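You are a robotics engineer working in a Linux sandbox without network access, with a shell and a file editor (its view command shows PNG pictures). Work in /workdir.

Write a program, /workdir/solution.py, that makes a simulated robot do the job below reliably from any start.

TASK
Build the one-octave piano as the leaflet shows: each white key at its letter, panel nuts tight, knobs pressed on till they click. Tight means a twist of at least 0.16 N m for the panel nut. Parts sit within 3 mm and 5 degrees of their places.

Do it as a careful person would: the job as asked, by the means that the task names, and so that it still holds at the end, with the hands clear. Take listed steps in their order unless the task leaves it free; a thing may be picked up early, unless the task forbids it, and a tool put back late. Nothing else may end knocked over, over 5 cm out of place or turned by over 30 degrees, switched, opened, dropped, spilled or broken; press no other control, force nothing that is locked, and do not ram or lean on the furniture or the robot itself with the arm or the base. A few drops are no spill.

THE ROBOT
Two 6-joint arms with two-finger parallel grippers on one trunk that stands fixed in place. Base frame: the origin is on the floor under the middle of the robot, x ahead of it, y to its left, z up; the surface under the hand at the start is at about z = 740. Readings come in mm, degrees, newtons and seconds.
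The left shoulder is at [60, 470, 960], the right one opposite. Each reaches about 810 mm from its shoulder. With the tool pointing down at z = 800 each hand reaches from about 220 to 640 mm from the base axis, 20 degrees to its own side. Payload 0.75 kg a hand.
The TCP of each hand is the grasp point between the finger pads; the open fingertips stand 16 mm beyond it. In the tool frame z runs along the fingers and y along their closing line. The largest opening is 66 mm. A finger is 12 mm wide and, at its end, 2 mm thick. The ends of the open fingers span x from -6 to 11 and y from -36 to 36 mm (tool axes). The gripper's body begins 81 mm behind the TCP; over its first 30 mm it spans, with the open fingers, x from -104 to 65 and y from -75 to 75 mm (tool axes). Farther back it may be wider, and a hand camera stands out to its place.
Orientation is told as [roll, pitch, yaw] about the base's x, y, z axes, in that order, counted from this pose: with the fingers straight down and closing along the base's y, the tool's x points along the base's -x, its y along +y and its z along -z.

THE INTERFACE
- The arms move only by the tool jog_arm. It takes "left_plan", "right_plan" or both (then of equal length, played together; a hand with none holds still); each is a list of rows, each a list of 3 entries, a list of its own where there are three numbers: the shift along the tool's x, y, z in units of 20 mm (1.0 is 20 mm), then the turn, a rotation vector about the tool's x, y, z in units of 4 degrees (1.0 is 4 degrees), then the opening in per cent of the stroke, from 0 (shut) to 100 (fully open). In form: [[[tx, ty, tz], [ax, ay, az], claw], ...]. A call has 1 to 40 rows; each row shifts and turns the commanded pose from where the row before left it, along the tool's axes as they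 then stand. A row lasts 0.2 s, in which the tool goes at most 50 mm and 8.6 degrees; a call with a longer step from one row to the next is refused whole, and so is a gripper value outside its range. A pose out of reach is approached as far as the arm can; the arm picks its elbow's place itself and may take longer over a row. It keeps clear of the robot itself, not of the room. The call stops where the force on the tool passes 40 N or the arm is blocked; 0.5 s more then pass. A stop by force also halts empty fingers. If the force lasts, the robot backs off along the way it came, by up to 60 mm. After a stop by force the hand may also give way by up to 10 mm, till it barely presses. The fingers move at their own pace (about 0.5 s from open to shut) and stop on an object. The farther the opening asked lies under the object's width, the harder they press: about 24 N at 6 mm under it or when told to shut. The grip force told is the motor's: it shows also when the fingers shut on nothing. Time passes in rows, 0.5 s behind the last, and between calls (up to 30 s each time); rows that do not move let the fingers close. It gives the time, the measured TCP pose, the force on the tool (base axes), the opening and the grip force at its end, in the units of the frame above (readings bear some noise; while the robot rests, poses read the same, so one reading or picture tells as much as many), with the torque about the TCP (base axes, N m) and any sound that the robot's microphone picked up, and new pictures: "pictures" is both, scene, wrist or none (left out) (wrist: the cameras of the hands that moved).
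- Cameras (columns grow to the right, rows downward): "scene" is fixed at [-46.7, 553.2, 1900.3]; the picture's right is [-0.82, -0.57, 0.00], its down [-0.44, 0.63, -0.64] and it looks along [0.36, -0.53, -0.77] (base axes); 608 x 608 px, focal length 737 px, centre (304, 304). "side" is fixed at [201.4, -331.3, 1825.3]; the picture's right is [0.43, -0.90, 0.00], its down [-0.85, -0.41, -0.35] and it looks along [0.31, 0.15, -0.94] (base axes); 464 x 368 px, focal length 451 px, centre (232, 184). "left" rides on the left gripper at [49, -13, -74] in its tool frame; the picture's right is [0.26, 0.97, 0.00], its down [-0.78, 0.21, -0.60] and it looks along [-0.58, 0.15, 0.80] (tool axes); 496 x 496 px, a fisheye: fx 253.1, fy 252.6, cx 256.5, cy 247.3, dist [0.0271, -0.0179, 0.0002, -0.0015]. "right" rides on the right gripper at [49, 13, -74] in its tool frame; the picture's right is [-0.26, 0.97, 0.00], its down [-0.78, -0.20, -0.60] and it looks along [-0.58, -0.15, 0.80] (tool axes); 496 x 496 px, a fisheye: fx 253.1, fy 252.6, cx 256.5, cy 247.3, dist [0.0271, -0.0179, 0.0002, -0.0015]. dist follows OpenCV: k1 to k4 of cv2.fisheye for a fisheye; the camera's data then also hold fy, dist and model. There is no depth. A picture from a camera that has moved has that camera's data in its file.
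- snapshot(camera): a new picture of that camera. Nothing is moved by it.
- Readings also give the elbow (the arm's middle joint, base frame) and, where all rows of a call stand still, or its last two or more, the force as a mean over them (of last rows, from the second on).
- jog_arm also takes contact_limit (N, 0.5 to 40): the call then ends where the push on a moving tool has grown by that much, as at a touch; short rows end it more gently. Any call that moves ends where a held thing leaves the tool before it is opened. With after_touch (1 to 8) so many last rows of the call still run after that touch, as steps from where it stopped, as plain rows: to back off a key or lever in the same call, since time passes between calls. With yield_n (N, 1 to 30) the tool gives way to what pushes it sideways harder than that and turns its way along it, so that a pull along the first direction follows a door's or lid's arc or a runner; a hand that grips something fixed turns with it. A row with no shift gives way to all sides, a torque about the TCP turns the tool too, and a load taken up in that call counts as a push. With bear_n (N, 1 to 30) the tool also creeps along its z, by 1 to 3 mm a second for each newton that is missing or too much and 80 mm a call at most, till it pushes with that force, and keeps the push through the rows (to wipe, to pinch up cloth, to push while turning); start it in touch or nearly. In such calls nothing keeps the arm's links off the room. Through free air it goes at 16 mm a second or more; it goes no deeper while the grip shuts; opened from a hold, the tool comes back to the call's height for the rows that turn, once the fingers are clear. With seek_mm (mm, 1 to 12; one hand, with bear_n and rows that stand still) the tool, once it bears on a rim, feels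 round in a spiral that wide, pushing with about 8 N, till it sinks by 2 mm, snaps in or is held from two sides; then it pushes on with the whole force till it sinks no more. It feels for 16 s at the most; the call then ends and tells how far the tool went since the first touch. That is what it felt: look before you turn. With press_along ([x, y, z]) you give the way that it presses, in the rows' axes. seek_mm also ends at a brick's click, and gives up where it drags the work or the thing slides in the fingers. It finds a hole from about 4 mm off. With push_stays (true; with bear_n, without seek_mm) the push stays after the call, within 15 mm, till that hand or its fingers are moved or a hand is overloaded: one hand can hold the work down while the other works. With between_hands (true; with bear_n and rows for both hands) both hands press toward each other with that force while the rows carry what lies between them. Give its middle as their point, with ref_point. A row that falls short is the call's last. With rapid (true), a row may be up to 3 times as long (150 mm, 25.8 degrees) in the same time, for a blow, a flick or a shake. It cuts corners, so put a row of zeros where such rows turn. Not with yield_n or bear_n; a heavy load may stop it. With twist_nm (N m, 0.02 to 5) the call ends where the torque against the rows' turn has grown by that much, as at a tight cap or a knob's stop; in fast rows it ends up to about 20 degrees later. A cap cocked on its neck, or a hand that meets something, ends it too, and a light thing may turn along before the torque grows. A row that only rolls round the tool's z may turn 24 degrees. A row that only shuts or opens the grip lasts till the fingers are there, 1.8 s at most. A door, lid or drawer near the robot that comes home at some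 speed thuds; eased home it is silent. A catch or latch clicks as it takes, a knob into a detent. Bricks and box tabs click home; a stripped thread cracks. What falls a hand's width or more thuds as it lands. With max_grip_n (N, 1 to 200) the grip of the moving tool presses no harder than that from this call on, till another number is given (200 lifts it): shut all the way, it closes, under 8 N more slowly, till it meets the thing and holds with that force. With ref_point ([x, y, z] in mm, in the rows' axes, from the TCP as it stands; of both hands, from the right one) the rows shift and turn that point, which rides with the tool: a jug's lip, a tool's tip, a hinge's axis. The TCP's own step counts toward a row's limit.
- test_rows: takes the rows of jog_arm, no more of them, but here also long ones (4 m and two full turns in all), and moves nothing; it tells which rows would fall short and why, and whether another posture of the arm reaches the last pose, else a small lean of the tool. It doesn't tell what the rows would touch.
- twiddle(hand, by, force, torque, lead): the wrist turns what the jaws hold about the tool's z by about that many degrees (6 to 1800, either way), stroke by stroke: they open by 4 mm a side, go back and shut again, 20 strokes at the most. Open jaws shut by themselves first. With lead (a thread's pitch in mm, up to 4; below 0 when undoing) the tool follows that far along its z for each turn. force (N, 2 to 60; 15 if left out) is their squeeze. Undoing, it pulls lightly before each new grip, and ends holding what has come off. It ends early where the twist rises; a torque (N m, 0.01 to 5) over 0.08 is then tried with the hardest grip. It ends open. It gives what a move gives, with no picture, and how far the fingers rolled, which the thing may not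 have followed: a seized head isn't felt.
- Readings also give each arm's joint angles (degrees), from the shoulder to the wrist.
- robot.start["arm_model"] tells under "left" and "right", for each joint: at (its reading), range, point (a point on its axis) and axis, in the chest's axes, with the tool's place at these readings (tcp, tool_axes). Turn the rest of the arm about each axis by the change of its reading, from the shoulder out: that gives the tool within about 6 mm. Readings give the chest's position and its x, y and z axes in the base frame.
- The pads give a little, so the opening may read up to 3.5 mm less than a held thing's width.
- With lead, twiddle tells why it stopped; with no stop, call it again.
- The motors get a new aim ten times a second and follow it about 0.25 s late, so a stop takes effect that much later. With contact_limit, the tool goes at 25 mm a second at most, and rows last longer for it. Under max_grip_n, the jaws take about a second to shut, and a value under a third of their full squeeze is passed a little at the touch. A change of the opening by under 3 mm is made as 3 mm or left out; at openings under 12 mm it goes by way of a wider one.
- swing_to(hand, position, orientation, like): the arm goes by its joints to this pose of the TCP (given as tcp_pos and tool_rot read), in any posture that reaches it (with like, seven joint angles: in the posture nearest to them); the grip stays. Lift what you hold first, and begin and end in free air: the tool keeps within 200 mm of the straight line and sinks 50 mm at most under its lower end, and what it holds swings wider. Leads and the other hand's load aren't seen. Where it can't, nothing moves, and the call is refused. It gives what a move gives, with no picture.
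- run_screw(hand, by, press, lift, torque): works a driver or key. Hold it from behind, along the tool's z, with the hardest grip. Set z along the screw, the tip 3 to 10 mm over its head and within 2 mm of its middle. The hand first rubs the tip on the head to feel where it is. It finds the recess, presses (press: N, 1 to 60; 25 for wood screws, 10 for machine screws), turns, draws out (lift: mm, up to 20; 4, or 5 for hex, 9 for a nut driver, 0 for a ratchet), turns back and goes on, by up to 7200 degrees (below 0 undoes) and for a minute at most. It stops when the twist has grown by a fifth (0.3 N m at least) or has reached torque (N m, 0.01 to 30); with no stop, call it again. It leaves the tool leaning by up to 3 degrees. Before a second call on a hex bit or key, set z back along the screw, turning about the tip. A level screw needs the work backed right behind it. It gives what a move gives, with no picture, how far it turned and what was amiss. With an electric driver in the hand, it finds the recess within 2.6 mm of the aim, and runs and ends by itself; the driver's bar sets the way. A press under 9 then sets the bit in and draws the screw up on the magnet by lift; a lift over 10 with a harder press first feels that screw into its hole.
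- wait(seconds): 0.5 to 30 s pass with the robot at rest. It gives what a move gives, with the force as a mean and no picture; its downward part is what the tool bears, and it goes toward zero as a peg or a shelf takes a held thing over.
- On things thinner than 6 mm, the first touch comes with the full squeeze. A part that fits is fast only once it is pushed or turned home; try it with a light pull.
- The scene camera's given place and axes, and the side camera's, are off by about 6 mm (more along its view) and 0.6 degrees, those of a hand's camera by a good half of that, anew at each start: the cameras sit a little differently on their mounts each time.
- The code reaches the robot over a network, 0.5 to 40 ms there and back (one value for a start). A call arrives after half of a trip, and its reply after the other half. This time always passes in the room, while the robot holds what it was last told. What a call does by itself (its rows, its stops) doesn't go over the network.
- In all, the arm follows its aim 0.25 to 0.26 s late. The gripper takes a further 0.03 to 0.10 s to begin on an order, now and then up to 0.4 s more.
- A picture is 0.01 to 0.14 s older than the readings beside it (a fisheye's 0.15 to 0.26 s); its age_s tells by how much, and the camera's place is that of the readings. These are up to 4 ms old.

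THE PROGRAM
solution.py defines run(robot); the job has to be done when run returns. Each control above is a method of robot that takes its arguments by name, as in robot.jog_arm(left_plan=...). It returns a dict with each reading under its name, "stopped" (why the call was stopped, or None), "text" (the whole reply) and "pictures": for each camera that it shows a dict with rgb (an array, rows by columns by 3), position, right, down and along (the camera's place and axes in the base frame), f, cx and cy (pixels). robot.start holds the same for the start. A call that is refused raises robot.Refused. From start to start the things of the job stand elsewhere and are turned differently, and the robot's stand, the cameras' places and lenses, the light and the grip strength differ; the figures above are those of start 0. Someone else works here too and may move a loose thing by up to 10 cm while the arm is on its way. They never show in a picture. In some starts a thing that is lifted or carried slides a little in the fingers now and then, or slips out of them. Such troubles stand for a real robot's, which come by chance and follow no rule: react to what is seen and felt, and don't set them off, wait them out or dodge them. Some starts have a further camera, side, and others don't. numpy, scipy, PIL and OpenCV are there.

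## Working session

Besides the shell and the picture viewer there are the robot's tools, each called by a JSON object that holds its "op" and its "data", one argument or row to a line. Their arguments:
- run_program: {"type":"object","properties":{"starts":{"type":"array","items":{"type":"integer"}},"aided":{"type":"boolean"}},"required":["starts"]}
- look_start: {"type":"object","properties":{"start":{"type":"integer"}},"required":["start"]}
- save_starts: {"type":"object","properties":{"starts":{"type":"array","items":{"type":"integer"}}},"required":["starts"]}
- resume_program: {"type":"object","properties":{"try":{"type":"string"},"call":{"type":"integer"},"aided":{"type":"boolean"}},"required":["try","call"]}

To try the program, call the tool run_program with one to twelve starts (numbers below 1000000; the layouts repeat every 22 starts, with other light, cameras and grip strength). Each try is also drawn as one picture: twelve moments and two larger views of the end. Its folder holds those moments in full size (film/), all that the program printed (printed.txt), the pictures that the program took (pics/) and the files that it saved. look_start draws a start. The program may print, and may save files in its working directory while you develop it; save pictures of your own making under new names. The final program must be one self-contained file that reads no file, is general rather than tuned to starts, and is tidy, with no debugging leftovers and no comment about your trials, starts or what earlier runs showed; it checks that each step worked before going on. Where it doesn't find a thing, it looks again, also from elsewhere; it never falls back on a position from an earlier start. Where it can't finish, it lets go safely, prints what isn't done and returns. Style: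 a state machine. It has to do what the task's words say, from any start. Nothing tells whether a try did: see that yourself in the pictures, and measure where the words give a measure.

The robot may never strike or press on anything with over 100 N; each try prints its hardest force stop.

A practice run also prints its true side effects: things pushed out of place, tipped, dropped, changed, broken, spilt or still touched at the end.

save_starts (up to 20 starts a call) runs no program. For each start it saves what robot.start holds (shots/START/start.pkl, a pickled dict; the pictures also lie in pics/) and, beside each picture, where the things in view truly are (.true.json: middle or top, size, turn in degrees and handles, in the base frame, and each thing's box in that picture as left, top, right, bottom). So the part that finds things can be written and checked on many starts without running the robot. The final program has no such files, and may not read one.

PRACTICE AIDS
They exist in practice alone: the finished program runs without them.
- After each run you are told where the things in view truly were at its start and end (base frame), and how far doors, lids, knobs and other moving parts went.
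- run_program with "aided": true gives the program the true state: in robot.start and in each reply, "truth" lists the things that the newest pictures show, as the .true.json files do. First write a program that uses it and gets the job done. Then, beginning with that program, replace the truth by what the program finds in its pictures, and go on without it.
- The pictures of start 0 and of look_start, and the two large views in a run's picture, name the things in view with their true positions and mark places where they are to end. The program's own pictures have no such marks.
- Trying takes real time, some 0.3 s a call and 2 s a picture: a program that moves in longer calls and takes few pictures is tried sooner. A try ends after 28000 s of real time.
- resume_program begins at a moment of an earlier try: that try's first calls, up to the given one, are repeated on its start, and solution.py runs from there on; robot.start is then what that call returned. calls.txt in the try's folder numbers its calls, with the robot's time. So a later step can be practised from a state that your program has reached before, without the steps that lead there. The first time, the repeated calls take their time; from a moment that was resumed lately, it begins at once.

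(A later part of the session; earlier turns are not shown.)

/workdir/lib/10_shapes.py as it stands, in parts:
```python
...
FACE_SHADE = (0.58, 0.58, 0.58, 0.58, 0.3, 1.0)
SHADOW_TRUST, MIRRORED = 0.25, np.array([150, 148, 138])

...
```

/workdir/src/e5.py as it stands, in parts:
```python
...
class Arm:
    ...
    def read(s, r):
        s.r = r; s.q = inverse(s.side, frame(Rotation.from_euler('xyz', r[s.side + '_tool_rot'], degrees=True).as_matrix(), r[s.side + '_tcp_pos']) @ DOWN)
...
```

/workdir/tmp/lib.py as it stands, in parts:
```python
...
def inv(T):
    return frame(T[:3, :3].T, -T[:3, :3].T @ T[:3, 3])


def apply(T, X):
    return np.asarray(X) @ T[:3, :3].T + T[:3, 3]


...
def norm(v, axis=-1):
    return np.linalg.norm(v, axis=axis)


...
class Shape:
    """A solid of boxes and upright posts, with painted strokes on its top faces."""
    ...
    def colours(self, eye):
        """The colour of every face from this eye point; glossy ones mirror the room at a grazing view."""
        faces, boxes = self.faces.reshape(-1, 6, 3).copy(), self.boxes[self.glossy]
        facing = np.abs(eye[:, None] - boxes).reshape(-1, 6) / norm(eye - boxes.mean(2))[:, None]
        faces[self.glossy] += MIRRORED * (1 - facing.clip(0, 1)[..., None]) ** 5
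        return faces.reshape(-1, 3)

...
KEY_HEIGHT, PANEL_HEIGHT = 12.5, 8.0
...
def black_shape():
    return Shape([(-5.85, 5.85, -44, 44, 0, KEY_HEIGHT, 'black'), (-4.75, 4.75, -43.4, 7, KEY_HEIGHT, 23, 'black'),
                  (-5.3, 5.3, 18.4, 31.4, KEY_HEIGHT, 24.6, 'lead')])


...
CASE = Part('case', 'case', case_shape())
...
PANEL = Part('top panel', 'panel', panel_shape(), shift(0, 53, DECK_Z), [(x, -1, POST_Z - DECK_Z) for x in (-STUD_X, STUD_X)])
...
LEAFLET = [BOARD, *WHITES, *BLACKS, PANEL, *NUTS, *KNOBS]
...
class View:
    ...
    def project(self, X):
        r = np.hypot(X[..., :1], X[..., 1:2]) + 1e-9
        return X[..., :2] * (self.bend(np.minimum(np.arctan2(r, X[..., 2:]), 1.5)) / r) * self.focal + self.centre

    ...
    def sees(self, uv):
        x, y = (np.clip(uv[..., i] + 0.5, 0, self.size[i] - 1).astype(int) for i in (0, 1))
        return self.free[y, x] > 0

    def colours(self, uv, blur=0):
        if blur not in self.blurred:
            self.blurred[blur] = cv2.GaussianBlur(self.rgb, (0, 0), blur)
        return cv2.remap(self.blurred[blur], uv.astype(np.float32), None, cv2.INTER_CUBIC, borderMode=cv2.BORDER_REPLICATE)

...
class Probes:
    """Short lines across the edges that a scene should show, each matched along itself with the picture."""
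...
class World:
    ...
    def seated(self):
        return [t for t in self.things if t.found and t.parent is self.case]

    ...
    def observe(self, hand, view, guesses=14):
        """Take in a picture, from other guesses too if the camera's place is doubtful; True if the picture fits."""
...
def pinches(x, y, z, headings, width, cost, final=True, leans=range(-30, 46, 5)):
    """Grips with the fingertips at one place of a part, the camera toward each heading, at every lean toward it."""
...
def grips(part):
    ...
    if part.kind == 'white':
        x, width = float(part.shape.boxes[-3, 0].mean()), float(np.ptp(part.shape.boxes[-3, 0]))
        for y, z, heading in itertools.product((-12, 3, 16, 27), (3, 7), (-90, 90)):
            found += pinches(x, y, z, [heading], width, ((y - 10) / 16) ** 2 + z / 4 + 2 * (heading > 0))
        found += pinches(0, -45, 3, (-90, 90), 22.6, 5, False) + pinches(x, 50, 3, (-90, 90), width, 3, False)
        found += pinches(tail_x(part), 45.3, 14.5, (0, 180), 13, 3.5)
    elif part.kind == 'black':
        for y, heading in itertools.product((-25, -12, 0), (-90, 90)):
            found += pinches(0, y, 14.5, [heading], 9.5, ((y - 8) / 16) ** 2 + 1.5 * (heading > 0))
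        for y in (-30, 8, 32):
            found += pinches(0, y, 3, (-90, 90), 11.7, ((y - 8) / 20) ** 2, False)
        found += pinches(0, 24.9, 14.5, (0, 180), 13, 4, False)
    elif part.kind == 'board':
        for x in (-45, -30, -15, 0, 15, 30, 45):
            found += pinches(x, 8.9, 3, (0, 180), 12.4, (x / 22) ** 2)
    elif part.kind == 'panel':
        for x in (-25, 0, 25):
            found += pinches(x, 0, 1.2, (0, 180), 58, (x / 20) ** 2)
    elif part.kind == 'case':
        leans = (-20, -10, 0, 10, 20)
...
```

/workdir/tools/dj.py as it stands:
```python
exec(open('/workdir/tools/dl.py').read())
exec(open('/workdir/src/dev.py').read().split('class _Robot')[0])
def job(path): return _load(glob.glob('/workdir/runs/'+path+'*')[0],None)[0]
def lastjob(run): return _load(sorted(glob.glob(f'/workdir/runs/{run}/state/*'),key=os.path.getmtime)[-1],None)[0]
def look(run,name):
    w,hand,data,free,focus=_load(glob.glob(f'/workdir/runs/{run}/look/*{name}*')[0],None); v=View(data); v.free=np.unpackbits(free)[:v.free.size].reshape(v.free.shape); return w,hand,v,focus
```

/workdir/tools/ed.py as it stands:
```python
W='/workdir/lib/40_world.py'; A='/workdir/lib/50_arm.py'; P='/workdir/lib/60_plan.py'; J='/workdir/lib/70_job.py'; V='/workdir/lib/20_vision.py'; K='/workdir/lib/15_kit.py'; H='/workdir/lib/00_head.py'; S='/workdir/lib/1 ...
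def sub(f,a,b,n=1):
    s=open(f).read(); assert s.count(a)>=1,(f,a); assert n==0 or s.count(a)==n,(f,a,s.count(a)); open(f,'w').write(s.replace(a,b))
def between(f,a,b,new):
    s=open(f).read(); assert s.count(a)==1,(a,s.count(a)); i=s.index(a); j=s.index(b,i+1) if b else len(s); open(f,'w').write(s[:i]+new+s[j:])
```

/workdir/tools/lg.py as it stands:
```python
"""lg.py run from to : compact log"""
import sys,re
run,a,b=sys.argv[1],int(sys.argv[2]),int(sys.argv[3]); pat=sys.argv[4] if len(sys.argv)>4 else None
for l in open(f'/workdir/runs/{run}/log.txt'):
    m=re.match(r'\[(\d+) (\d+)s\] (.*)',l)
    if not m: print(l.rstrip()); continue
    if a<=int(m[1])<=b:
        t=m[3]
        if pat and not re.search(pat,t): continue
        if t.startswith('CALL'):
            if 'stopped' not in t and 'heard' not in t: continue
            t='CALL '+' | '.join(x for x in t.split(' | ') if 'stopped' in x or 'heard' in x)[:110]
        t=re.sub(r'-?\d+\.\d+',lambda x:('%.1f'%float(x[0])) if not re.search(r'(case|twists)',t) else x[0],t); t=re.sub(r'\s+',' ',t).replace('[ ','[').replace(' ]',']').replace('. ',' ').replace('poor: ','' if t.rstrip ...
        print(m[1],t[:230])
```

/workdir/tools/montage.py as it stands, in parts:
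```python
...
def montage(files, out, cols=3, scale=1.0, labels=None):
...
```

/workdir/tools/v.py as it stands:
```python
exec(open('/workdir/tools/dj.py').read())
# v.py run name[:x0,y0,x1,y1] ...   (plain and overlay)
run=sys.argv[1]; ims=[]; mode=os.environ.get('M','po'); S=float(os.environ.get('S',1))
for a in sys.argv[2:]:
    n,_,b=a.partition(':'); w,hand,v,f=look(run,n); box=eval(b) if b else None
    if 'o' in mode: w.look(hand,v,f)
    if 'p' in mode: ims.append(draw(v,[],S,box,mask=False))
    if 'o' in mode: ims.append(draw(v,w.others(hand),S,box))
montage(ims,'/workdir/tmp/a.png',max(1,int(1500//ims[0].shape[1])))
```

View /workdir/tmp/a.png

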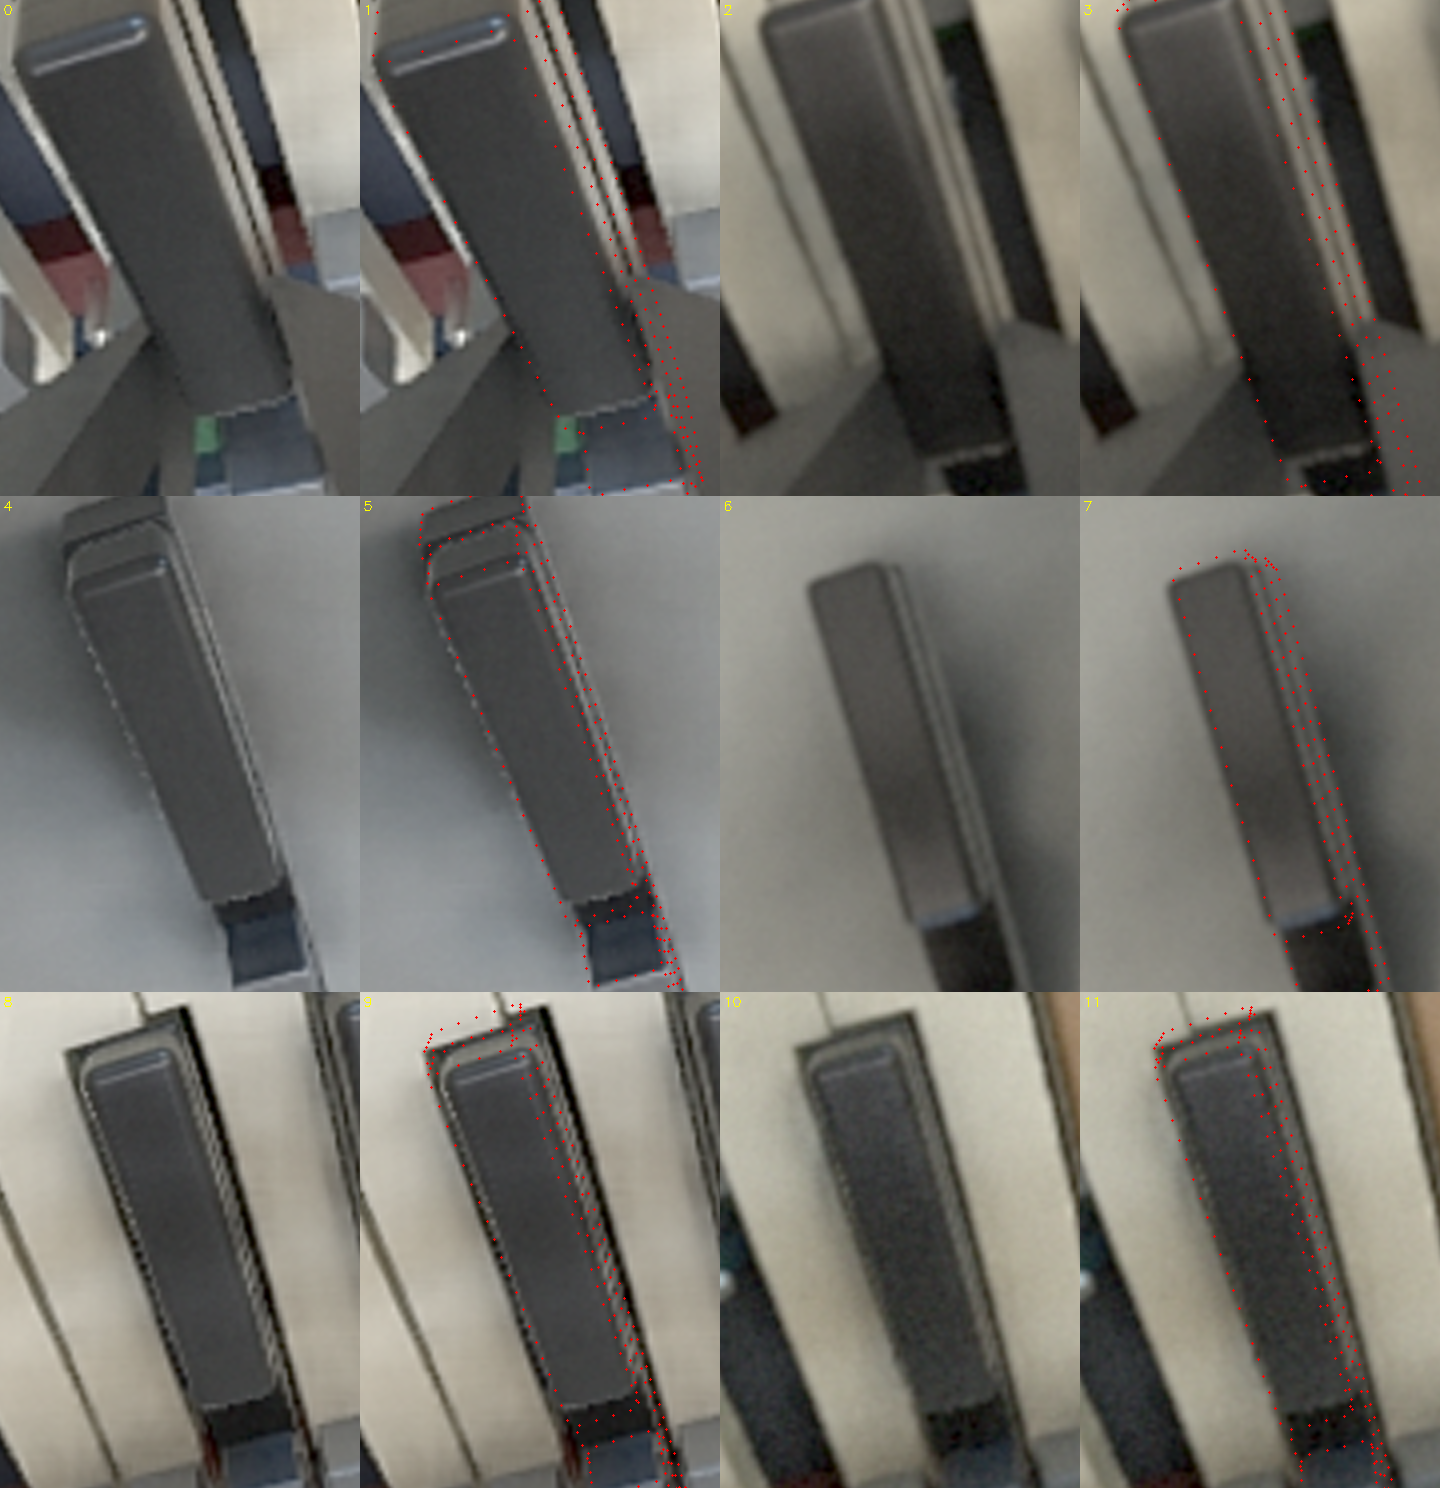

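```bash
cd /workdir; cat > tmp/z2.py <<'E'
exec(open('/workdir/tools/dj.py').read())
data=[]
for run in ('026_start2','026_start4','026_start7','026_start9','026_start6','026_start17','026_start10'):
    names=sorted(glob.glob(f'/workdir/runs/{run}/look/*'))
    n=0
    for p in names[len(names)//3::2]:
        w,hand,v,f=look(run,os.path.basename(p))
        if PANEL in [t.part for t in w.seated()] : break
        B=[t for t in w.seated() if t.part.kind=='black' and t is not f]
        if not B or hand.side!='right' or norm((inv(w.case.pose)@hand.camera)[:3,3])>260: continue
        for t in B: t.found=False
        w.observe(hand,v)
        if w.case.agreement<0.6 or w.case.edges<500: continue
        data.append((run,os.path.basename(p),v.data if hasattr(v,'data') else None,inv(hand.camera)@w.case.pose,[t.part.name for t in B],[(t.part.name,inv(hand.camera)@t.pose) for t in w.things if t.found])); n+=1
    print(run,n)
pickle.dump(data,open('/workdir/tmp/seatedblack.pkl','wb'))
E
time python tmp/z2.py; cat > tmp/z3.py <<'E'
exec(open('/workdir/tools/dj.py').read())
data=pickle.load(open('/workdir/tmp/seatedblack.pkl','rb'))
parts={p.name:p for p in [CASE,*LEAFLET]}
zs=(12.5,21,22,23,24,25)
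x,y=np.arange(-10,10.01,.1),np.arange(-50,42,.1)
acc={}
for run,name,_,T,B,scene in data:
    w,hand,v,f=look(run,name)
    for b in B:
        S=T@parts[b].seat; eye=inv(S)[:3,3]
        for z in zs:
            X=apply(S,np.stack(np.broadcast_arrays(x,y[:,None],z),-1)); uv=v.project(X); ok=v.sees(uv)
            c=np.log(v.colours(uv).mean(2).clip(0)+10)
            a=acc.setdefault(z,[0,0]); a[0]=a[0]+c*ok; a[1]=a[1]+ok
ims=[]
for z in zs:
    m=acc[z][0]/np.maximum(acc[z][1],1); im=np.clip((m-3)/2.3*255,0,255).astype(np.uint8); im=cv2.cvtColor(im,cv2.COLOR_GRAY2BGR)
    for yy in range(-50,42,5): im[int((yy+50)*10),:12 if yy%10 else 25]=(0,0,255)
    for xx in range(-10,11): im[:8 if xx%5 else 20,int((xx+10)*10)]=(0,0,255)
    ims.append(im[::-1].copy())
    g=np.gradient(m[150:450].mean(0))*10; gy=np.gradient(m[:,75:125].mean(1))*10
    print(z,'x edges %.1f (%.2f) %.1f (%.2f)'%(x[g.argmin()],g.min(),x[g.argmax()],g.max()),'front %.1f (%.2f)'%(y[gy[:200].argmin()],gy[:200].min()),'rear %.1f (%.2f)'%(y[500+gy[500:650].argmin()],gy[500:650].min()))
montage(ims,'/workdir/tmp/a.png',6)
E
python tmp/z3.py
```

```text
026_start2 38
026_start4 22
026_start7 25
026_start9 20
026_start6 62
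026_start17 25
026_start10 28
12.5 x edges 5.4 (-0.40) 7.5 (1.06) front -44.8 (-1.09) rear 11.5 (-0.08)
21 x edges -6.3 (-0.69) 5.1 (0.27) front -45.0 (-0.47) rear 6.5 (-0.45)
22 x edges -6.1 (-0.67) 5.3 (0.31) front -45.1 (-0.40) rear 5.9 (-0.47)
23 x edges -5.1 (-0.69) 5.4 (0.28) front -45.1 (-0.35) rear 5.3 (-0.44)
24 x edges -4.7 (-0.62) 8.2 (0.18) front -45.1 (-0.31) rear 4.7 (-0.34)
25 x edges -3.9 (-0.44) 8.1 (0.18) front -45.2 (-0.26) rear 4.1 (-0.22)
real	1m9.515s
user	1m8.854s
sys	0m0.306s
```

View /workdir/tmp/a.png

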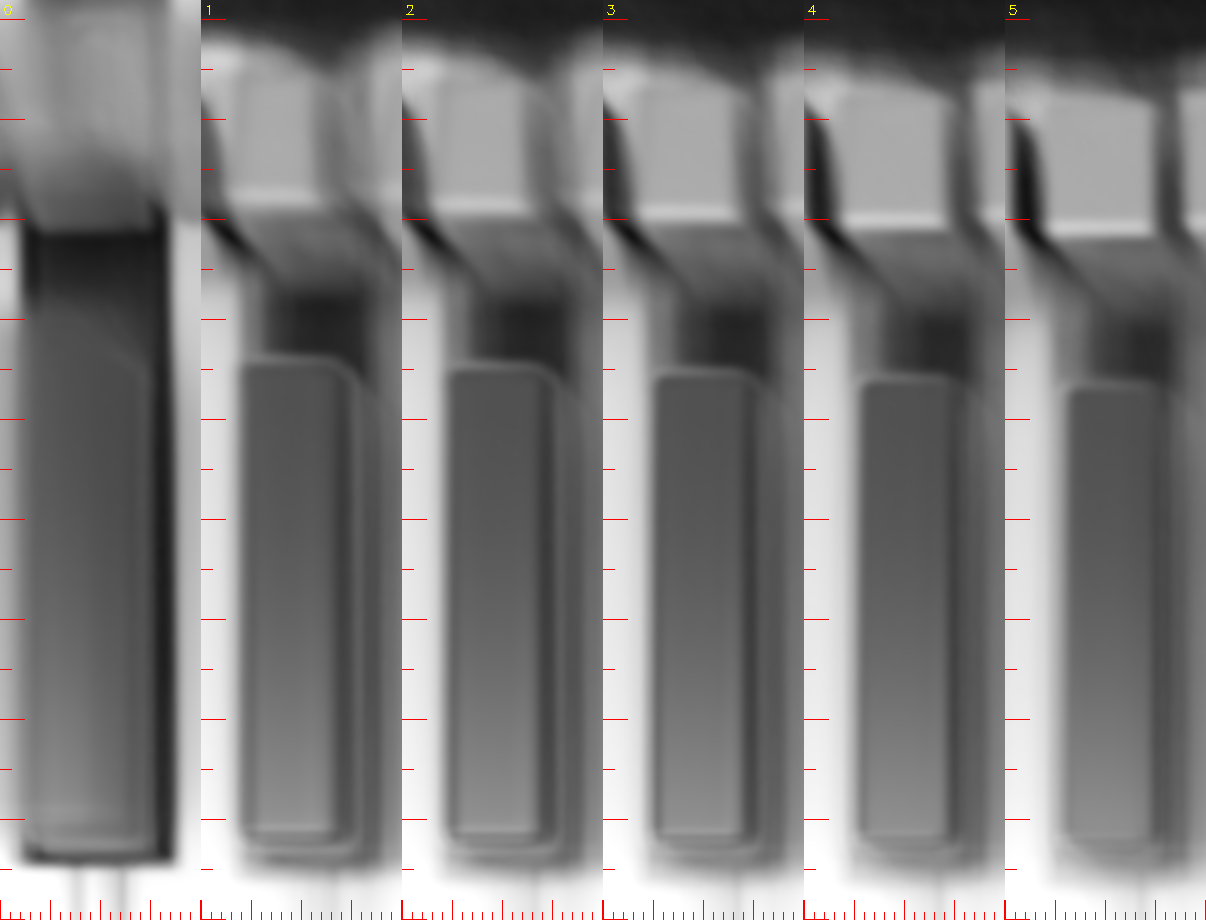

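```bash
cd /workdir; cat > tmp/z4.py <<'E'
exec(open('/workdir/tools/dj.py').read())
data=pickle.load(open('/workdir/tmp/seatedblack.pkl','rb'))[::5]
parts={p.name:p for p in [CASE,*LEAFLET]}
V=[look(d[0],d[1])[2] for d in data]
def shape(p): return Shape([(-p[0],p[0],p[1],44,0,p[2],'black'),(-p[3],p[3],p[4],p[5],p[2],p[6],'black'),(-p[7],p[7],p[8],p[9],p[2],p[10],'lead')])
def score(p):
    s=shape(p); num=den=0
    for (run,name,_,T,B,scene),v in zip(data,V):
        sc=[(s,T@parts[b].seat) for b in B]+[(parts[n].shape,X) for n,X in scene if norm(X[:3,3])<300]
        pr=Probes(v,sc,range(len(B)),1,1)
        if len(pr.uv): num+=(pr.score[:,1:4].mean(1)*pr.strength).sum(); den+=pr.strength.sum()
    return num/den
p=np.array([5.85,-44,12.5,4.75,-42.8,5.5,23,5.3,18.4,31.4,24.6])
print('old',score(np.array([5.85,-44,12.5,4.75,-43.4,7,23,5.3,18.4,31.4,24.6])))
for m in (0,60,100,150):
    MIRRORED=np.array([1,.985,.92])*m; print(m,score(p))
MIRRORED=np.array([1,.985,.92])*100
for i,n in enumerate('bw by0 bz cw cy0 cy1 cz lw ly0 ly1 lz'.split()):
    ds=(-1.2,-.6,0,.6,1.2); sc=[score(p+np.eye(11)[i]*d) for d in ds]; print(n,p[i],np.round(sc,3),flush=True)
E
time python tmp/z4.py
```

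```text
old 0.3368435547263655
0 0.2853390570894707
60 0.3293468983417589
100 0.33253384912960376
150 0.32880153448358307
bw 5.85 [0.28 0.28 0.33 0.4  0.45]
by0 -44.0 [0.33 0.34 0.33 0.31 0.3 ]
bz 12.5 [0.34 0.34 0.33 0.32 0.3 ]
cw 4.75 [0.23 0.26 0.33 0.4  0.4 ]
cy0 -42.8 [0.32 0.34 0.33 0.32 0.3 ]
cy1 5.5 [0.34 0.33 0.33 0.34 0.34]
cz 23.0 [0.27 0.3  0.33 0.36 0.37]
lw 5.3 [0.32 0.33 0.33 0.34 0.34]
ly0 18.4 [0.32 0.32 0.33 0.33 0.32]
ly1 31.4 [0.33 0.33 0.33 0.34 0.34]
lz 24.6 [0.31 0.32 0.33 0.34 0.34]
real	0m44.675s
user	0m43.858s
sys	0m0.213s
```

```bash
cd /workdir; cat > tmp/z5.py <<'E'
exec(open('/workdir/tools/dj.py').read())
sets=pickle.load(open('/workdir/tmp/bk.pkl','rb'))
# averaged pictures in the key's frame (prior pose), in hand and on the table
x,y=np.arange(-12,14.01,.1),np.arange(-52,36,.1)
ims=[]
for k in ('hand','table'):
    acc={}
    for run,name in sets[k]:
        w,hand,v,f=look(run,name)
        if k=='table':
            if f.parent is not None: continue
            w.observe(hand,v)
            if f.agreement<0.45: continue
        S=inv(hand.camera)@f.pose; eye=inv(S)[:3,3]
        if not(5<eye[0]<25 and -90<eye[1]<-20): continue
        for z in (12.5,23):
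            X=apply(S,np.stack(np.broadcast_arrays(x,y[:,None],z),-1)); uv=v.project(X)
            c=np.log(v.colours(uv).mean(2).clip(0)+10)
            acc.setdefault(z,[]).append(c)
        acc.setdefault('eye',[]).append(eye)
    print(k,len(acc['eye']),np.mean(acc['eye'],0),np.std(acc['eye'],0))
    for z in (12.5,23):
        m=np.mean(acc[z],0); im=np.clip((m-3)/2.3*255,0,255).astype(np.uint8); im=cv2.cvtColor(im,cv2.COLOR_GRAY2BGR)
        for yy in range(-50,36,5): im[int((yy+52)*10),:12 if yy%10 else 25]=(0,0,255)
        for xx in range(-12,14): im[:8 if xx%5 else 20,int((xx+12)*10)]=(0,0,255)
        ims.append(im[::-1].copy())
        if z==23:
            print(' across',np.c_[x,np.exp(m[130:230].mean(0))-10][50:230:5].T.round(1)[1])
            print(' along -47..-40',(np.exp(m[:,100:140].mean(1))-10)[50:125:5].round(0),' 2..9',(np.exp(m[:,100:140].mean(1))-10)[540:615:5].round(0))
montage(ims,'/workdir/tmp/a.png',4)
E
time python tmp/z5.py
```

```text
Traceback (most recent call last):
  File "/workdir/tmp/z5.py", line 21, in <module>
    print(k,len(acc['eye']),np.mean(acc['eye'],0),np.std(acc['eye'],0))
                ~~~^^^^^^^
KeyError: 'eye'

real	0m0.781s
user	0m0.535s
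sys	0m0.128s
```

View /workdir/tmp/a.png

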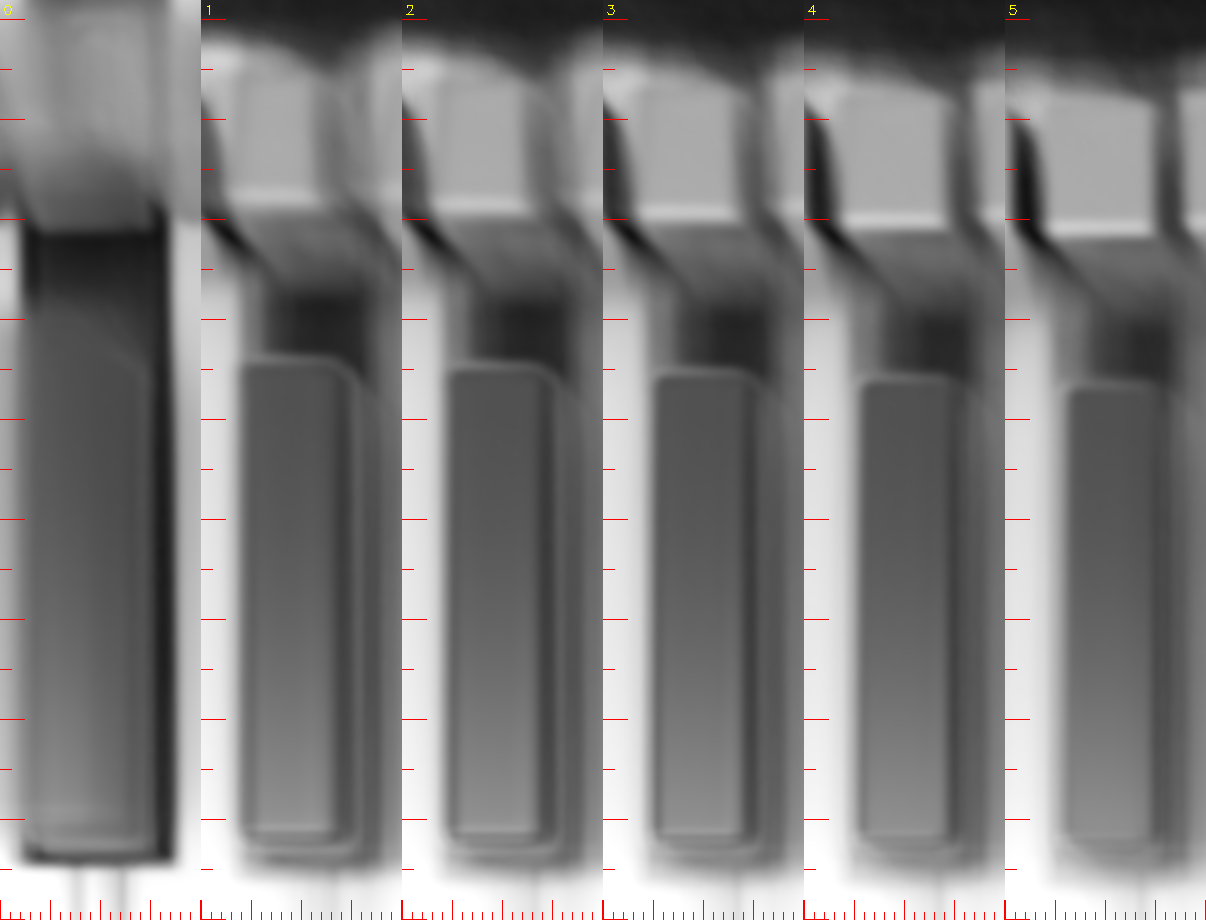

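```bash
cd /workdir; sed -i 's/5<eye\[0\]<25/-25<eye[0]<-5/; s/np.arange(-12,14.01,.1)/np.arange(-12,14.01,.1)/' tmp/z5.py; time python tmp/z5.py
```

```text
hand 89 [-13.85 -50.31 102.33] [ 2.39 10.14  6.57]
 across [ 59.8  60.6  84.7  57.3  30.8  32.7  43.8  46.1  40.4  37.3  34.9  33.5  32.6  32.3  31.9  31.8  31.6  31.6  31.9  32.4  32.7  31.5  27.5  26.2  48.5 105.5 121.  118.1 113.2 101.8  89.3  75.9  68.5
  69.2  67.9  71. ]
 along -47..-40 [134. 123. 111. 112. 104.  95.  90.  73.  58.  49.  47.  47.  45.  41.  42.]  2..9 [ 9.  9. 10. 11. 14. 17. 16. 11.  6.  5.  5.  5.  5.  5.  5.]
table 57 [-14.56 -51.33 142.79] [ 2.88 12.27  7.73]
 across [58.7 55.2 47.7 38.1 36.  37.6 42.6 43.9 43.6 42.4 41.2 40.1 39.5 38.9 38.7 38.7 38.8 38.9 39.  39.  38.2 33.9 29.6 34.5 45.  53.4 59.9 62.5 64.4 66.7 69.4 72.1 74.9 77.5 79.8 81.8]
 along -47..-40 [79. 74. 71. 66. 63. 63. 63. 51. 35. 30. 37. 49. 49. 47. 46.]  2..9 [29. 30. 29. 29. 30. 28. 21. 17. 16. 16. 16. 16. 15. 15. 14.]
real	0m20.552s
user	0m19.916s
sys	0m0.702s
```

View /workdir/tmp/a.png

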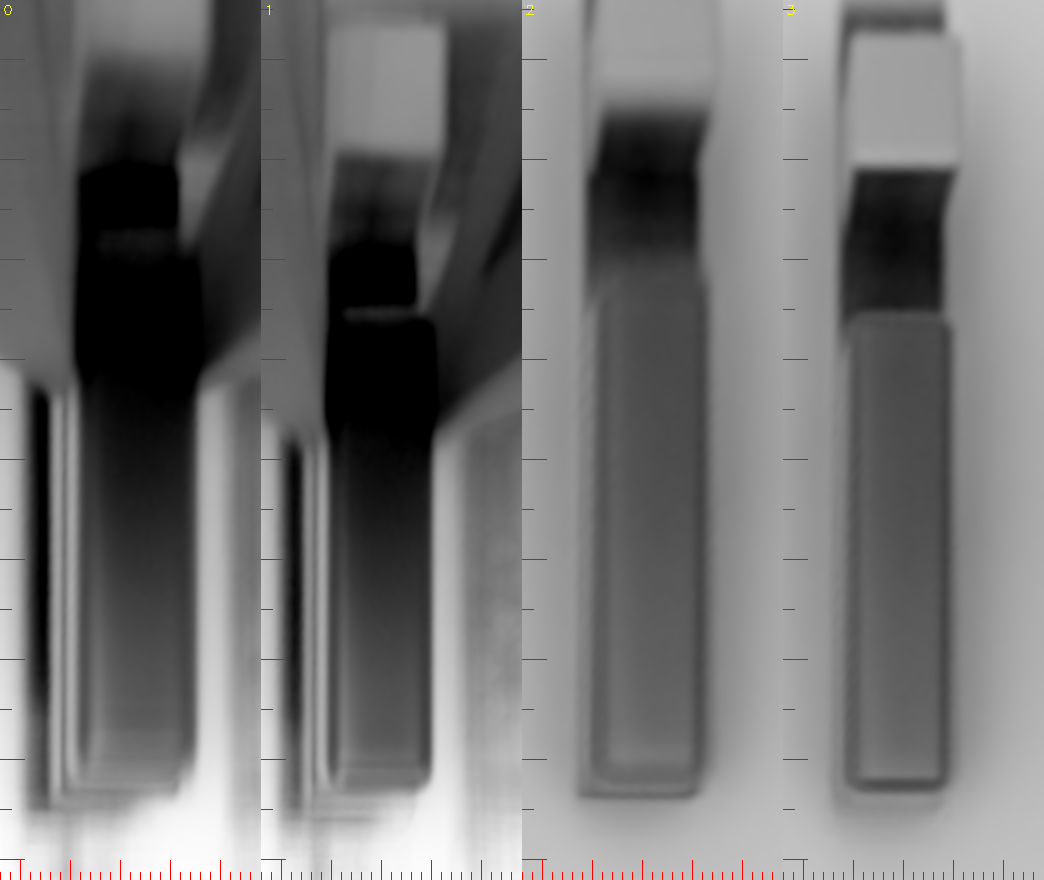

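```bash
cd /workdir; python - <<'E'
exec(open('/workdir/tools/ed.py').read())
sub(K,"(-4.75, 4.75, -43.4, 7, KEY_HEIGHT, 23, 'black'),\n                  (-5.3, 5.3, 18.4, 31.4,","(-5.35, 5.35, -43, 5.7, KEY_HEIGHT, 22.2, 'black'),\n                  (-5.3, 5.3, 18.7, 31.8,")
sub(P,"[heading], 9.5,","[heading], 10.7,")
sub(P,"pinches(0, 24.9, 14.5","pinches(0, 25.2, 14.5")
E
time python tools/bk.py "(0,70,110,150)" hand,table,seated
```

```text
0 hand 30 median [ 0.44 61.15  0.09 -0.09 -0.22 -0.1  -0.44  0.31] sd [0.07 5.33 0.42 0.14 0.45 0.41 0.57 0.26]
0 table 38 median [ 0.46 96.03 -0.    0.   -0.   -0.   -0.   -0.  ] sd [0.14 6.39 0.58 1.05 0.   0.   0.   0.43]
0 seated 21 median [ 0.59 96.78 -0.88 -0.49  0.96  0.37  0.53  0.15] sd [0.06 4.03 0.74 0.26 0.67 0.34 1.4  0.89]
70 hand 30 median [ 0.72 61.24 -0.   -0.04 -0.31 -0.28 -0.44  0.25] sd [0.09 5.05 0.53 0.09 0.6  0.36 0.49 0.22]
70 table 38 median [ 0.64 95.83 -0.    0.   -0.   -0.   -0.    0.01] sd [0.18 5.59 0.59 1.4  0.   0.   0.   0.48]
70 seated 21 median [ 0.58 97.33 -0.76 -0.45  0.79  0.38  0.31  0.18] sd [0.1  3.29 0.67 0.26 0.66 0.45 1.08 1.01]
110 hand 30 median [ 0.79 62.18 -0.02 -0.04 -0.28 -0.32 -0.49  0.26] sd [0.1  4.96 0.55 0.08 0.6  0.42 0.49 0.21]
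110 table 38 median [ 0.74 95.71 -0.01 -0.   -0.   -0.   -0.    0.02] sd [0.2  4.65 0.58 1.39 0.   0.   0.   0.49]
110 seated 21 median [ 0.55 97.13 -0.7  -0.35  0.81  0.31  0.33  0.15] sd [0.1  3.38 0.74 0.26 0.67 0.39 1.07 0.96]
150 hand 30 median [ 0.83 62.46 -0.21 -0.04 -0.25 -0.36 -0.49  0.26] sd [0.1  5.24 0.58 0.08 0.64 0.43 0.47 0.2 ]
150 table 38 median [ 0.73 95.09 -0.01 -0.    0.   -0.   -0.    0.02] sd [0.2  3.89 0.57 1.37 0.   0.   0.   0.52]
150 seated 21 median [ 0.5  96.08 -0.43 -0.41  0.84  0.08  0.57  0.42] sd [0.1  3.73 0.81 0.28 0.72 0.42 1.08 0.8 ]
real	1m39.214s
user	1m37.570s
sys	0m0.396s
```

```bash
cd /workdir; sed -i 's/np.array(\[150, 148, 138\])/np.array([125, 123, 115])/' lib/10_shapes.py; grep -h -E "seated" runs/026_start{3,10,2,7}/log.txt | head -0; for s in 3 10; do awk '/CHECK key F/{f=1} f&&/seated/{print; f=0}' runs/026_start$s/log.txt | cut -c1-100; done; python tools/lg.py 026_start3 195 240 | cut -c1-150
```

```text
[240 512s]    seated [ 0.11 -0.12  2.03  1.8  -0.14  0.4 ] 0.88/107
[266 548s]    seated [-0.27  0.56  1.59  1.41 -0.37 -0.08] 0.90/110
[290 582s]    seated [ 0.1  -0.05  1.74  1.53 -0.22 -0.07] 0.87/117
[314 616s]    seated [ 0.18  0.09  2.01  1.64 -0.17  0.18] 0.85/112
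[340 652s]    seated [ 0.2   0.07  1.67  1.36 -0.04  0.11] 0.87/113
[364 686s]    seated [ 0.16  0.3   1.84  1.56 -0.17  0.1 ] 0.86/113
[388 720s]    seated [ 0.1   0.14  1.55  1.14 -0.32 -0.2 ] 0.86/122
[239 484s]    seated [-0.25  0.21  1.8   1.65 -0.33  0.1 ] 0.86/115
[267 524s]    seated [ 0.36 -0.04  2.06  1.8  -0.62  0.06] 0.89/102
[297 566s]    seated [ 0.23  0.56  1.56  1.58 -0.09  0.34] 0.82/102
[321 600s]    seated [ 0.24 -0.07  1.95  1.71 -0.48 -0.11] 0.89/103
[345 634s]    seated [ 0.25  0.42  1.46  1.48 -0.3   0.01] 0.86/107
[371 670s]    seated [ 0.41 -0.28  2.03  1.83 -0.62  0.09] 0.85/104
[406 719s]    seated [ 0.01  0.11  1.66  1.58 -0.63 -0.05] 0.87/106
[430 754s]    seated [ 0.27  0.64  1.58  1.53 -0.49  0.06] 0.84/102
[456 790s]    seated [ 0.32 -0.01  1.97  1.79 -0.27  0.1 ] 0.86/102
[480 824s]    seated [-0.02  0.42  1.24  1.4  -0.76  0.12] 0.84/112
198 look 0198_050 r 0.2s jump 0.2 case 0.75/747 key E 0.74/93 
198  in hand [-0.2 -0.1 -0.9 -0.2 -0.1 0.2] to seat [1.1 -0.1 30.6 3.3 0.9 0.5]
199  h 25.6 [0.9 -0.6 -1.4 0.9 -0.6 -1.3] [-6.1 -5 0.7] 11.5
200  h 20.6 [0.2 -0.6 1.5 0.2 -0.6 1.4] [-6.3 -4.2 0.6] 11.5
200 look 0200_051 r 0.2s jump 0.0 case 0.75/742 key E 0.71/94 
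200  in hand [-0.2 -0.1 -1.0 -0.3 -0.1 0.2] to seat [1.1 -0.6 21.5 1.4 -0.3 0.8]
201  h 15.6 [-0.2 -0.9 -0.4 -0.1 -0.9 -0.5] [-6.9 -3.4 0.5] 11.5
202  h 11.6 [0.5 -0.0 -0.1 0.7 -0.0 -0.2] [-4.9 -3.3 -0.1] 11.5
203  h 10.1 [-0.3 -0.1 -0.7 -0.2 -0.1 -0.8] [-6.7 -4.9 0.3] 11.5
204  h 8.6 [0.1 0.6 -1.0 0.2 0.6 -0.9] [-7 -4.4 0.5] 11.5
204 look 0204_052 r 0.2s jump 0.5 case 0.74/760 key E 0.75/92 
204  in hand [-0.2 -0.1 -1.0 -0.3 -0.1 0.2] to seat [0.3 0.5 8.2 -0.1 0.1 0.4]
204  sockets [-0.1 0.5 8.2 0.3 0.5 8.2]
205  h 7.2 [-0.1 0.6 1.0 0.1 0.6 1.0] [2.5 0 -0.8] 11.5
206  h 5.8 [0.4 -0.1 -0.9 0.1 -0.1 -0.8] [1.5 0.6 2.2] 11.5
207  h 4.3 [0.7 -0.4 -1.2 0.5 -0.4 -1.0] [3.5 1.9 -2.3] 11.5
208  h 2.9 [0.7 -0.4 0.2 0.5 -0.4 0.3] [1.8 1.1 -0.5] 11.5
209  h 1.4 [-0.1 0.0 0.2 -0.3 0.0 0.2] [-0.7 0.5 3.] 11.5
210  h 0.0 [-0.3 0.8 1.6 -0.3 0.8 1.6] [-9.4 -5.6 4.3] 11.5
210 look 0210_053 r 0.2s jump 0.1 case 0.75/746 key E 0.81/94 
210  in hand [-0.2 -0.1 -1.0 -0.4 0.0 0.2] to seat [-0.2 0.8 1.6 -0.1 0.1 -0.1]
210  sockets [-0.2 0.8 1.5 -0.2 0.8 1.6]
212 CHECK key E 
214 look 0214_054 r 0.3s jump 0.4 case 0.74/1175 key E 0.84/145 
214  seated [-0.2 0.6 0.4 0.2 0.1 -0.1] 0.8/145
214 PICK key F right tip [-5.1 45.3 15.4] lean -10 head 180 span 13 open 25 
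215 look 0215_055 r 0.3s jump 0.9 case 0.46/504 key F 0.72/95 
216 look 0216_056 r 0.8s jump 0.6 case 0.59/454 key F 0.94/52 
216 PICK key F right tip [-5.1 45.3 15.4] lean -10 head 180 span 13 open 25 
217 look 0217_057 r 0.2s jump 0.4 case 0.47/500 key F 0.75/98 
221  down [0.5 0.8 -0.5]
223 FIT key F 
224 look 0224_058 r 0.5s jump 0.3 case 0.75/731 key F 0.65/94 
224  in hand [2.1 0.7 0.6 0.3 -1.4 0.1] to seat [-4.7 0.0 30.1 2.3 -3.3 1.1]
225  h 25.6 [-0.9 -1.8 -1.9 -0.7 -1.8 -1.7] [6.9 4.6 -2.4] 11.9
226  h 20.6 [-0.7 1.3 2.2 -0.6 1.3 2.1] [-7.8 -2.9 0.4] 11.9
226 look 0226_059 r 0.2s jump 0.2 case 0.77/757 key F 0.57/95 
226  in hand [2.2 0.7 0.6 0.3 -1.2 0.1] to seat [0.4 1.4 21.9 1.3 -0.1 1.0]
227  h 15.6 [0.6 1.1 0.1 0.7 1.1 0.1] [-7.1 -3 0.3] 11.9
228  h 11.6 [-0.0 -0.1 1.2 -0.2 -0.1 1.1] [-6.5 -3.6 1.] 11.9
229  h 10.1 [-0.8 -0.1 2.0 -0.8 -0.1 1.9] [-6.8 -2.5 1.6] 11.9
230  h 8.6 [-1.4 -0.6 0.8 -1.2 -0.6 0.9] [-2.5 -1.4 2.1] 11.9
230 look 0230_060 r 0.2s jump 0.2 case 0.75/727 key F 0.61/90 
230  in hand [2.1 0.7 0.6 0.3 -1.1 0.1] to seat [-0.8 -0.4 9.7 -0.0 0.2 0.5]
230  sockets [-1.3 -0.4 9.7 -0.9 -0.4 9.7]
231  h 7.2 [-1.2 -0.3 1.9 -0.9 -0.3 1.8] [-1.9 -0.6 2.7] 11.9
232  h 5.8 [-1.3 -0.5 1.8 -1.0 -0.5 1.8] [-2 -0.1 2.2] 11.9
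233  h 4.3 [-1.5 -0.5 2.3 -1.3 -0.5 2.4] [-1.9 -0.6 3.1] 11.9
234  h 2.9 [-1.6 -0.5 1.4 -1.5 -0.5 1.6] [-1.8 -0.1 2.] 11.9
235  h 1.4 [-1.4 -0.4 1.7 -1.4 -0.4 1.8] [-1.7 -0.5 1.9] 11.9
236  h 0.0 [-1.2 -0.2 1 -1.2 -0.2 1.1] [-0.5 1.3 2.7] 11.9
236 look 0236_061 r 0.5s jump 0.3 case 0.76/727 key F 0.92/76 
236  in hand [0.2 0.7 -1.0 -0.2 0.9 -0.1] to seat [0.3 -0.2 1.8 0.5 2.0 0.1]
236  sockets [0.2 -0.2 2.5 0.3 -0.2 2.0]
238 CHECK key F 
240 look 0240_062 r 0.3s jump 0.2 case 0.71/1191 key F 0.88/107 
240  seated [0.1 -0.1 2.0 1.8 -0.1 0.4] 0.9/107
240 PICK key F right tip [-5.1 45.3 14.9] lean -5 head 180 span 13 open 25 
```

```bash
cd /workdir; M=po S=2.5 python tools/v.py 026_start3 0240_:120,60,410,360 0236_:120,60,410,360
```

```text
(no output)
```

View /workdir/tmp/a.png

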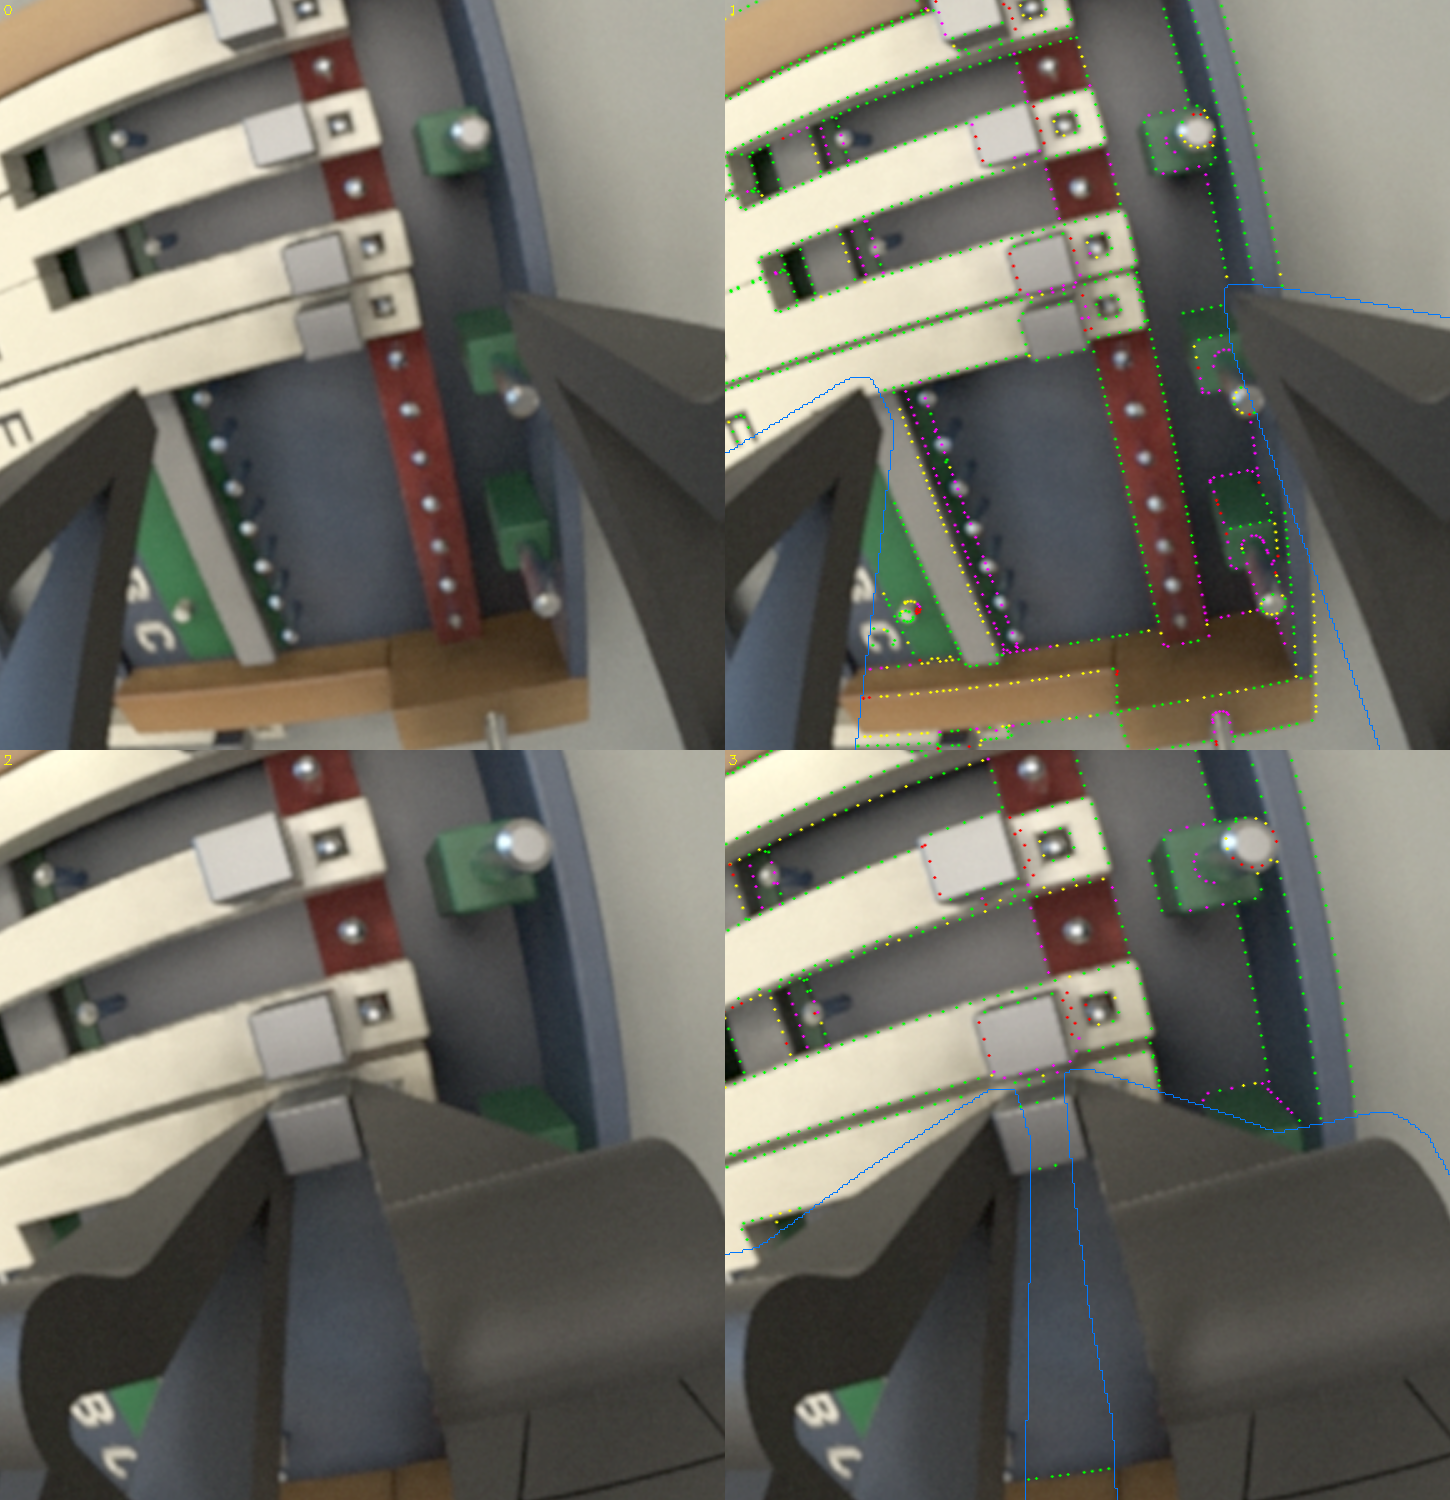

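```bash
cd /workdir; M=po S=1.5 python tools/v.py 026_start3 0224_ 0217_ ; python tools/lg.py 026_start10 205 240 | grep -E "PICK|down|in hand|look" | cut -c1-150
```

```text
206 PICK key F right tip [-5.1 45.3 15.8] lean -15 head 180 span 13 open 25 
209 look 0209_055 r 0.1s jump 1.0 case 0.56/303 key F 0.75/98 
213  down [-0.1 -0.1 0.3]
216 look 0216_056 r 0.3s jump 0.7 case 0.73/786 key F 0.50/106 
216  in hand [0.8 0.1 -0.4 0.3 1.9 0.1] to seat [0.1 -3.3 27.2 1.4 -0.7 1.1]
218 look 0218_057 r 0.2s jump 0.3 case 0.74/759 key F 0.61/104 
218  in hand [0.8 0.2 -0.4 0.4 2.3 0.1] to seat [1.6 -0.3 19.5 1 -0.2 0.9]
222 look 0222_058 r 0.3s jump 0.3 case 0.73/751 key F 0.64/106 
222  in hand [0.9 0.2 -0.5 0.3 2.3 0.1] to seat [-0.1 0.8 12.3 0.2 0.1 0.7]
223 look 0223_059 r 0.2s jump 0.1 case 0.74/772 key F 0.57/107 
223  in hand [0.9 0.3 -0.5 0.3 2.5 0.1] to seat [0.5 0.5 27.0 2.5 -1.1 0.8]
225 look 0225_060 r 0.2s jump 0.3 case 0.76/763 key F 0.60/106 
225  in hand [0.9 0.3 -0.5 0.3 2.5 0.1] to seat [0.3 -0.7 19.1 1 -0.7 0.8]
229 look 0229_061 r 0.2s jump 0.2 case 0.74/751 key F 0.84/106 
229  in hand [1.0 0.4 -0.6 0.3 2.4 0.1] to seat [0.4 0.1 9.4 0.1 0.1 0.6]
235 look 0235_062 r 0.2s jump 0.1 case 0.74/733 key F 0.88/92 
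235  in hand [1.1 0.5 -0.8 0.2 2.5 0.1] to seat [-0.2 -0.1 1.0 -0.1 0.2 0.0]
239 look 0239_063 r 0.3s jump 0.2 case 0.70/1223 key F 0.86/115 
239 PICK key F right tip [-5.1 45.3 15.8] lean -15 head 180 span 13 open 25 
240 look 0240_064 r 0.2s jump 0.3 case 0.69/1219 key F 0.83/103 
```

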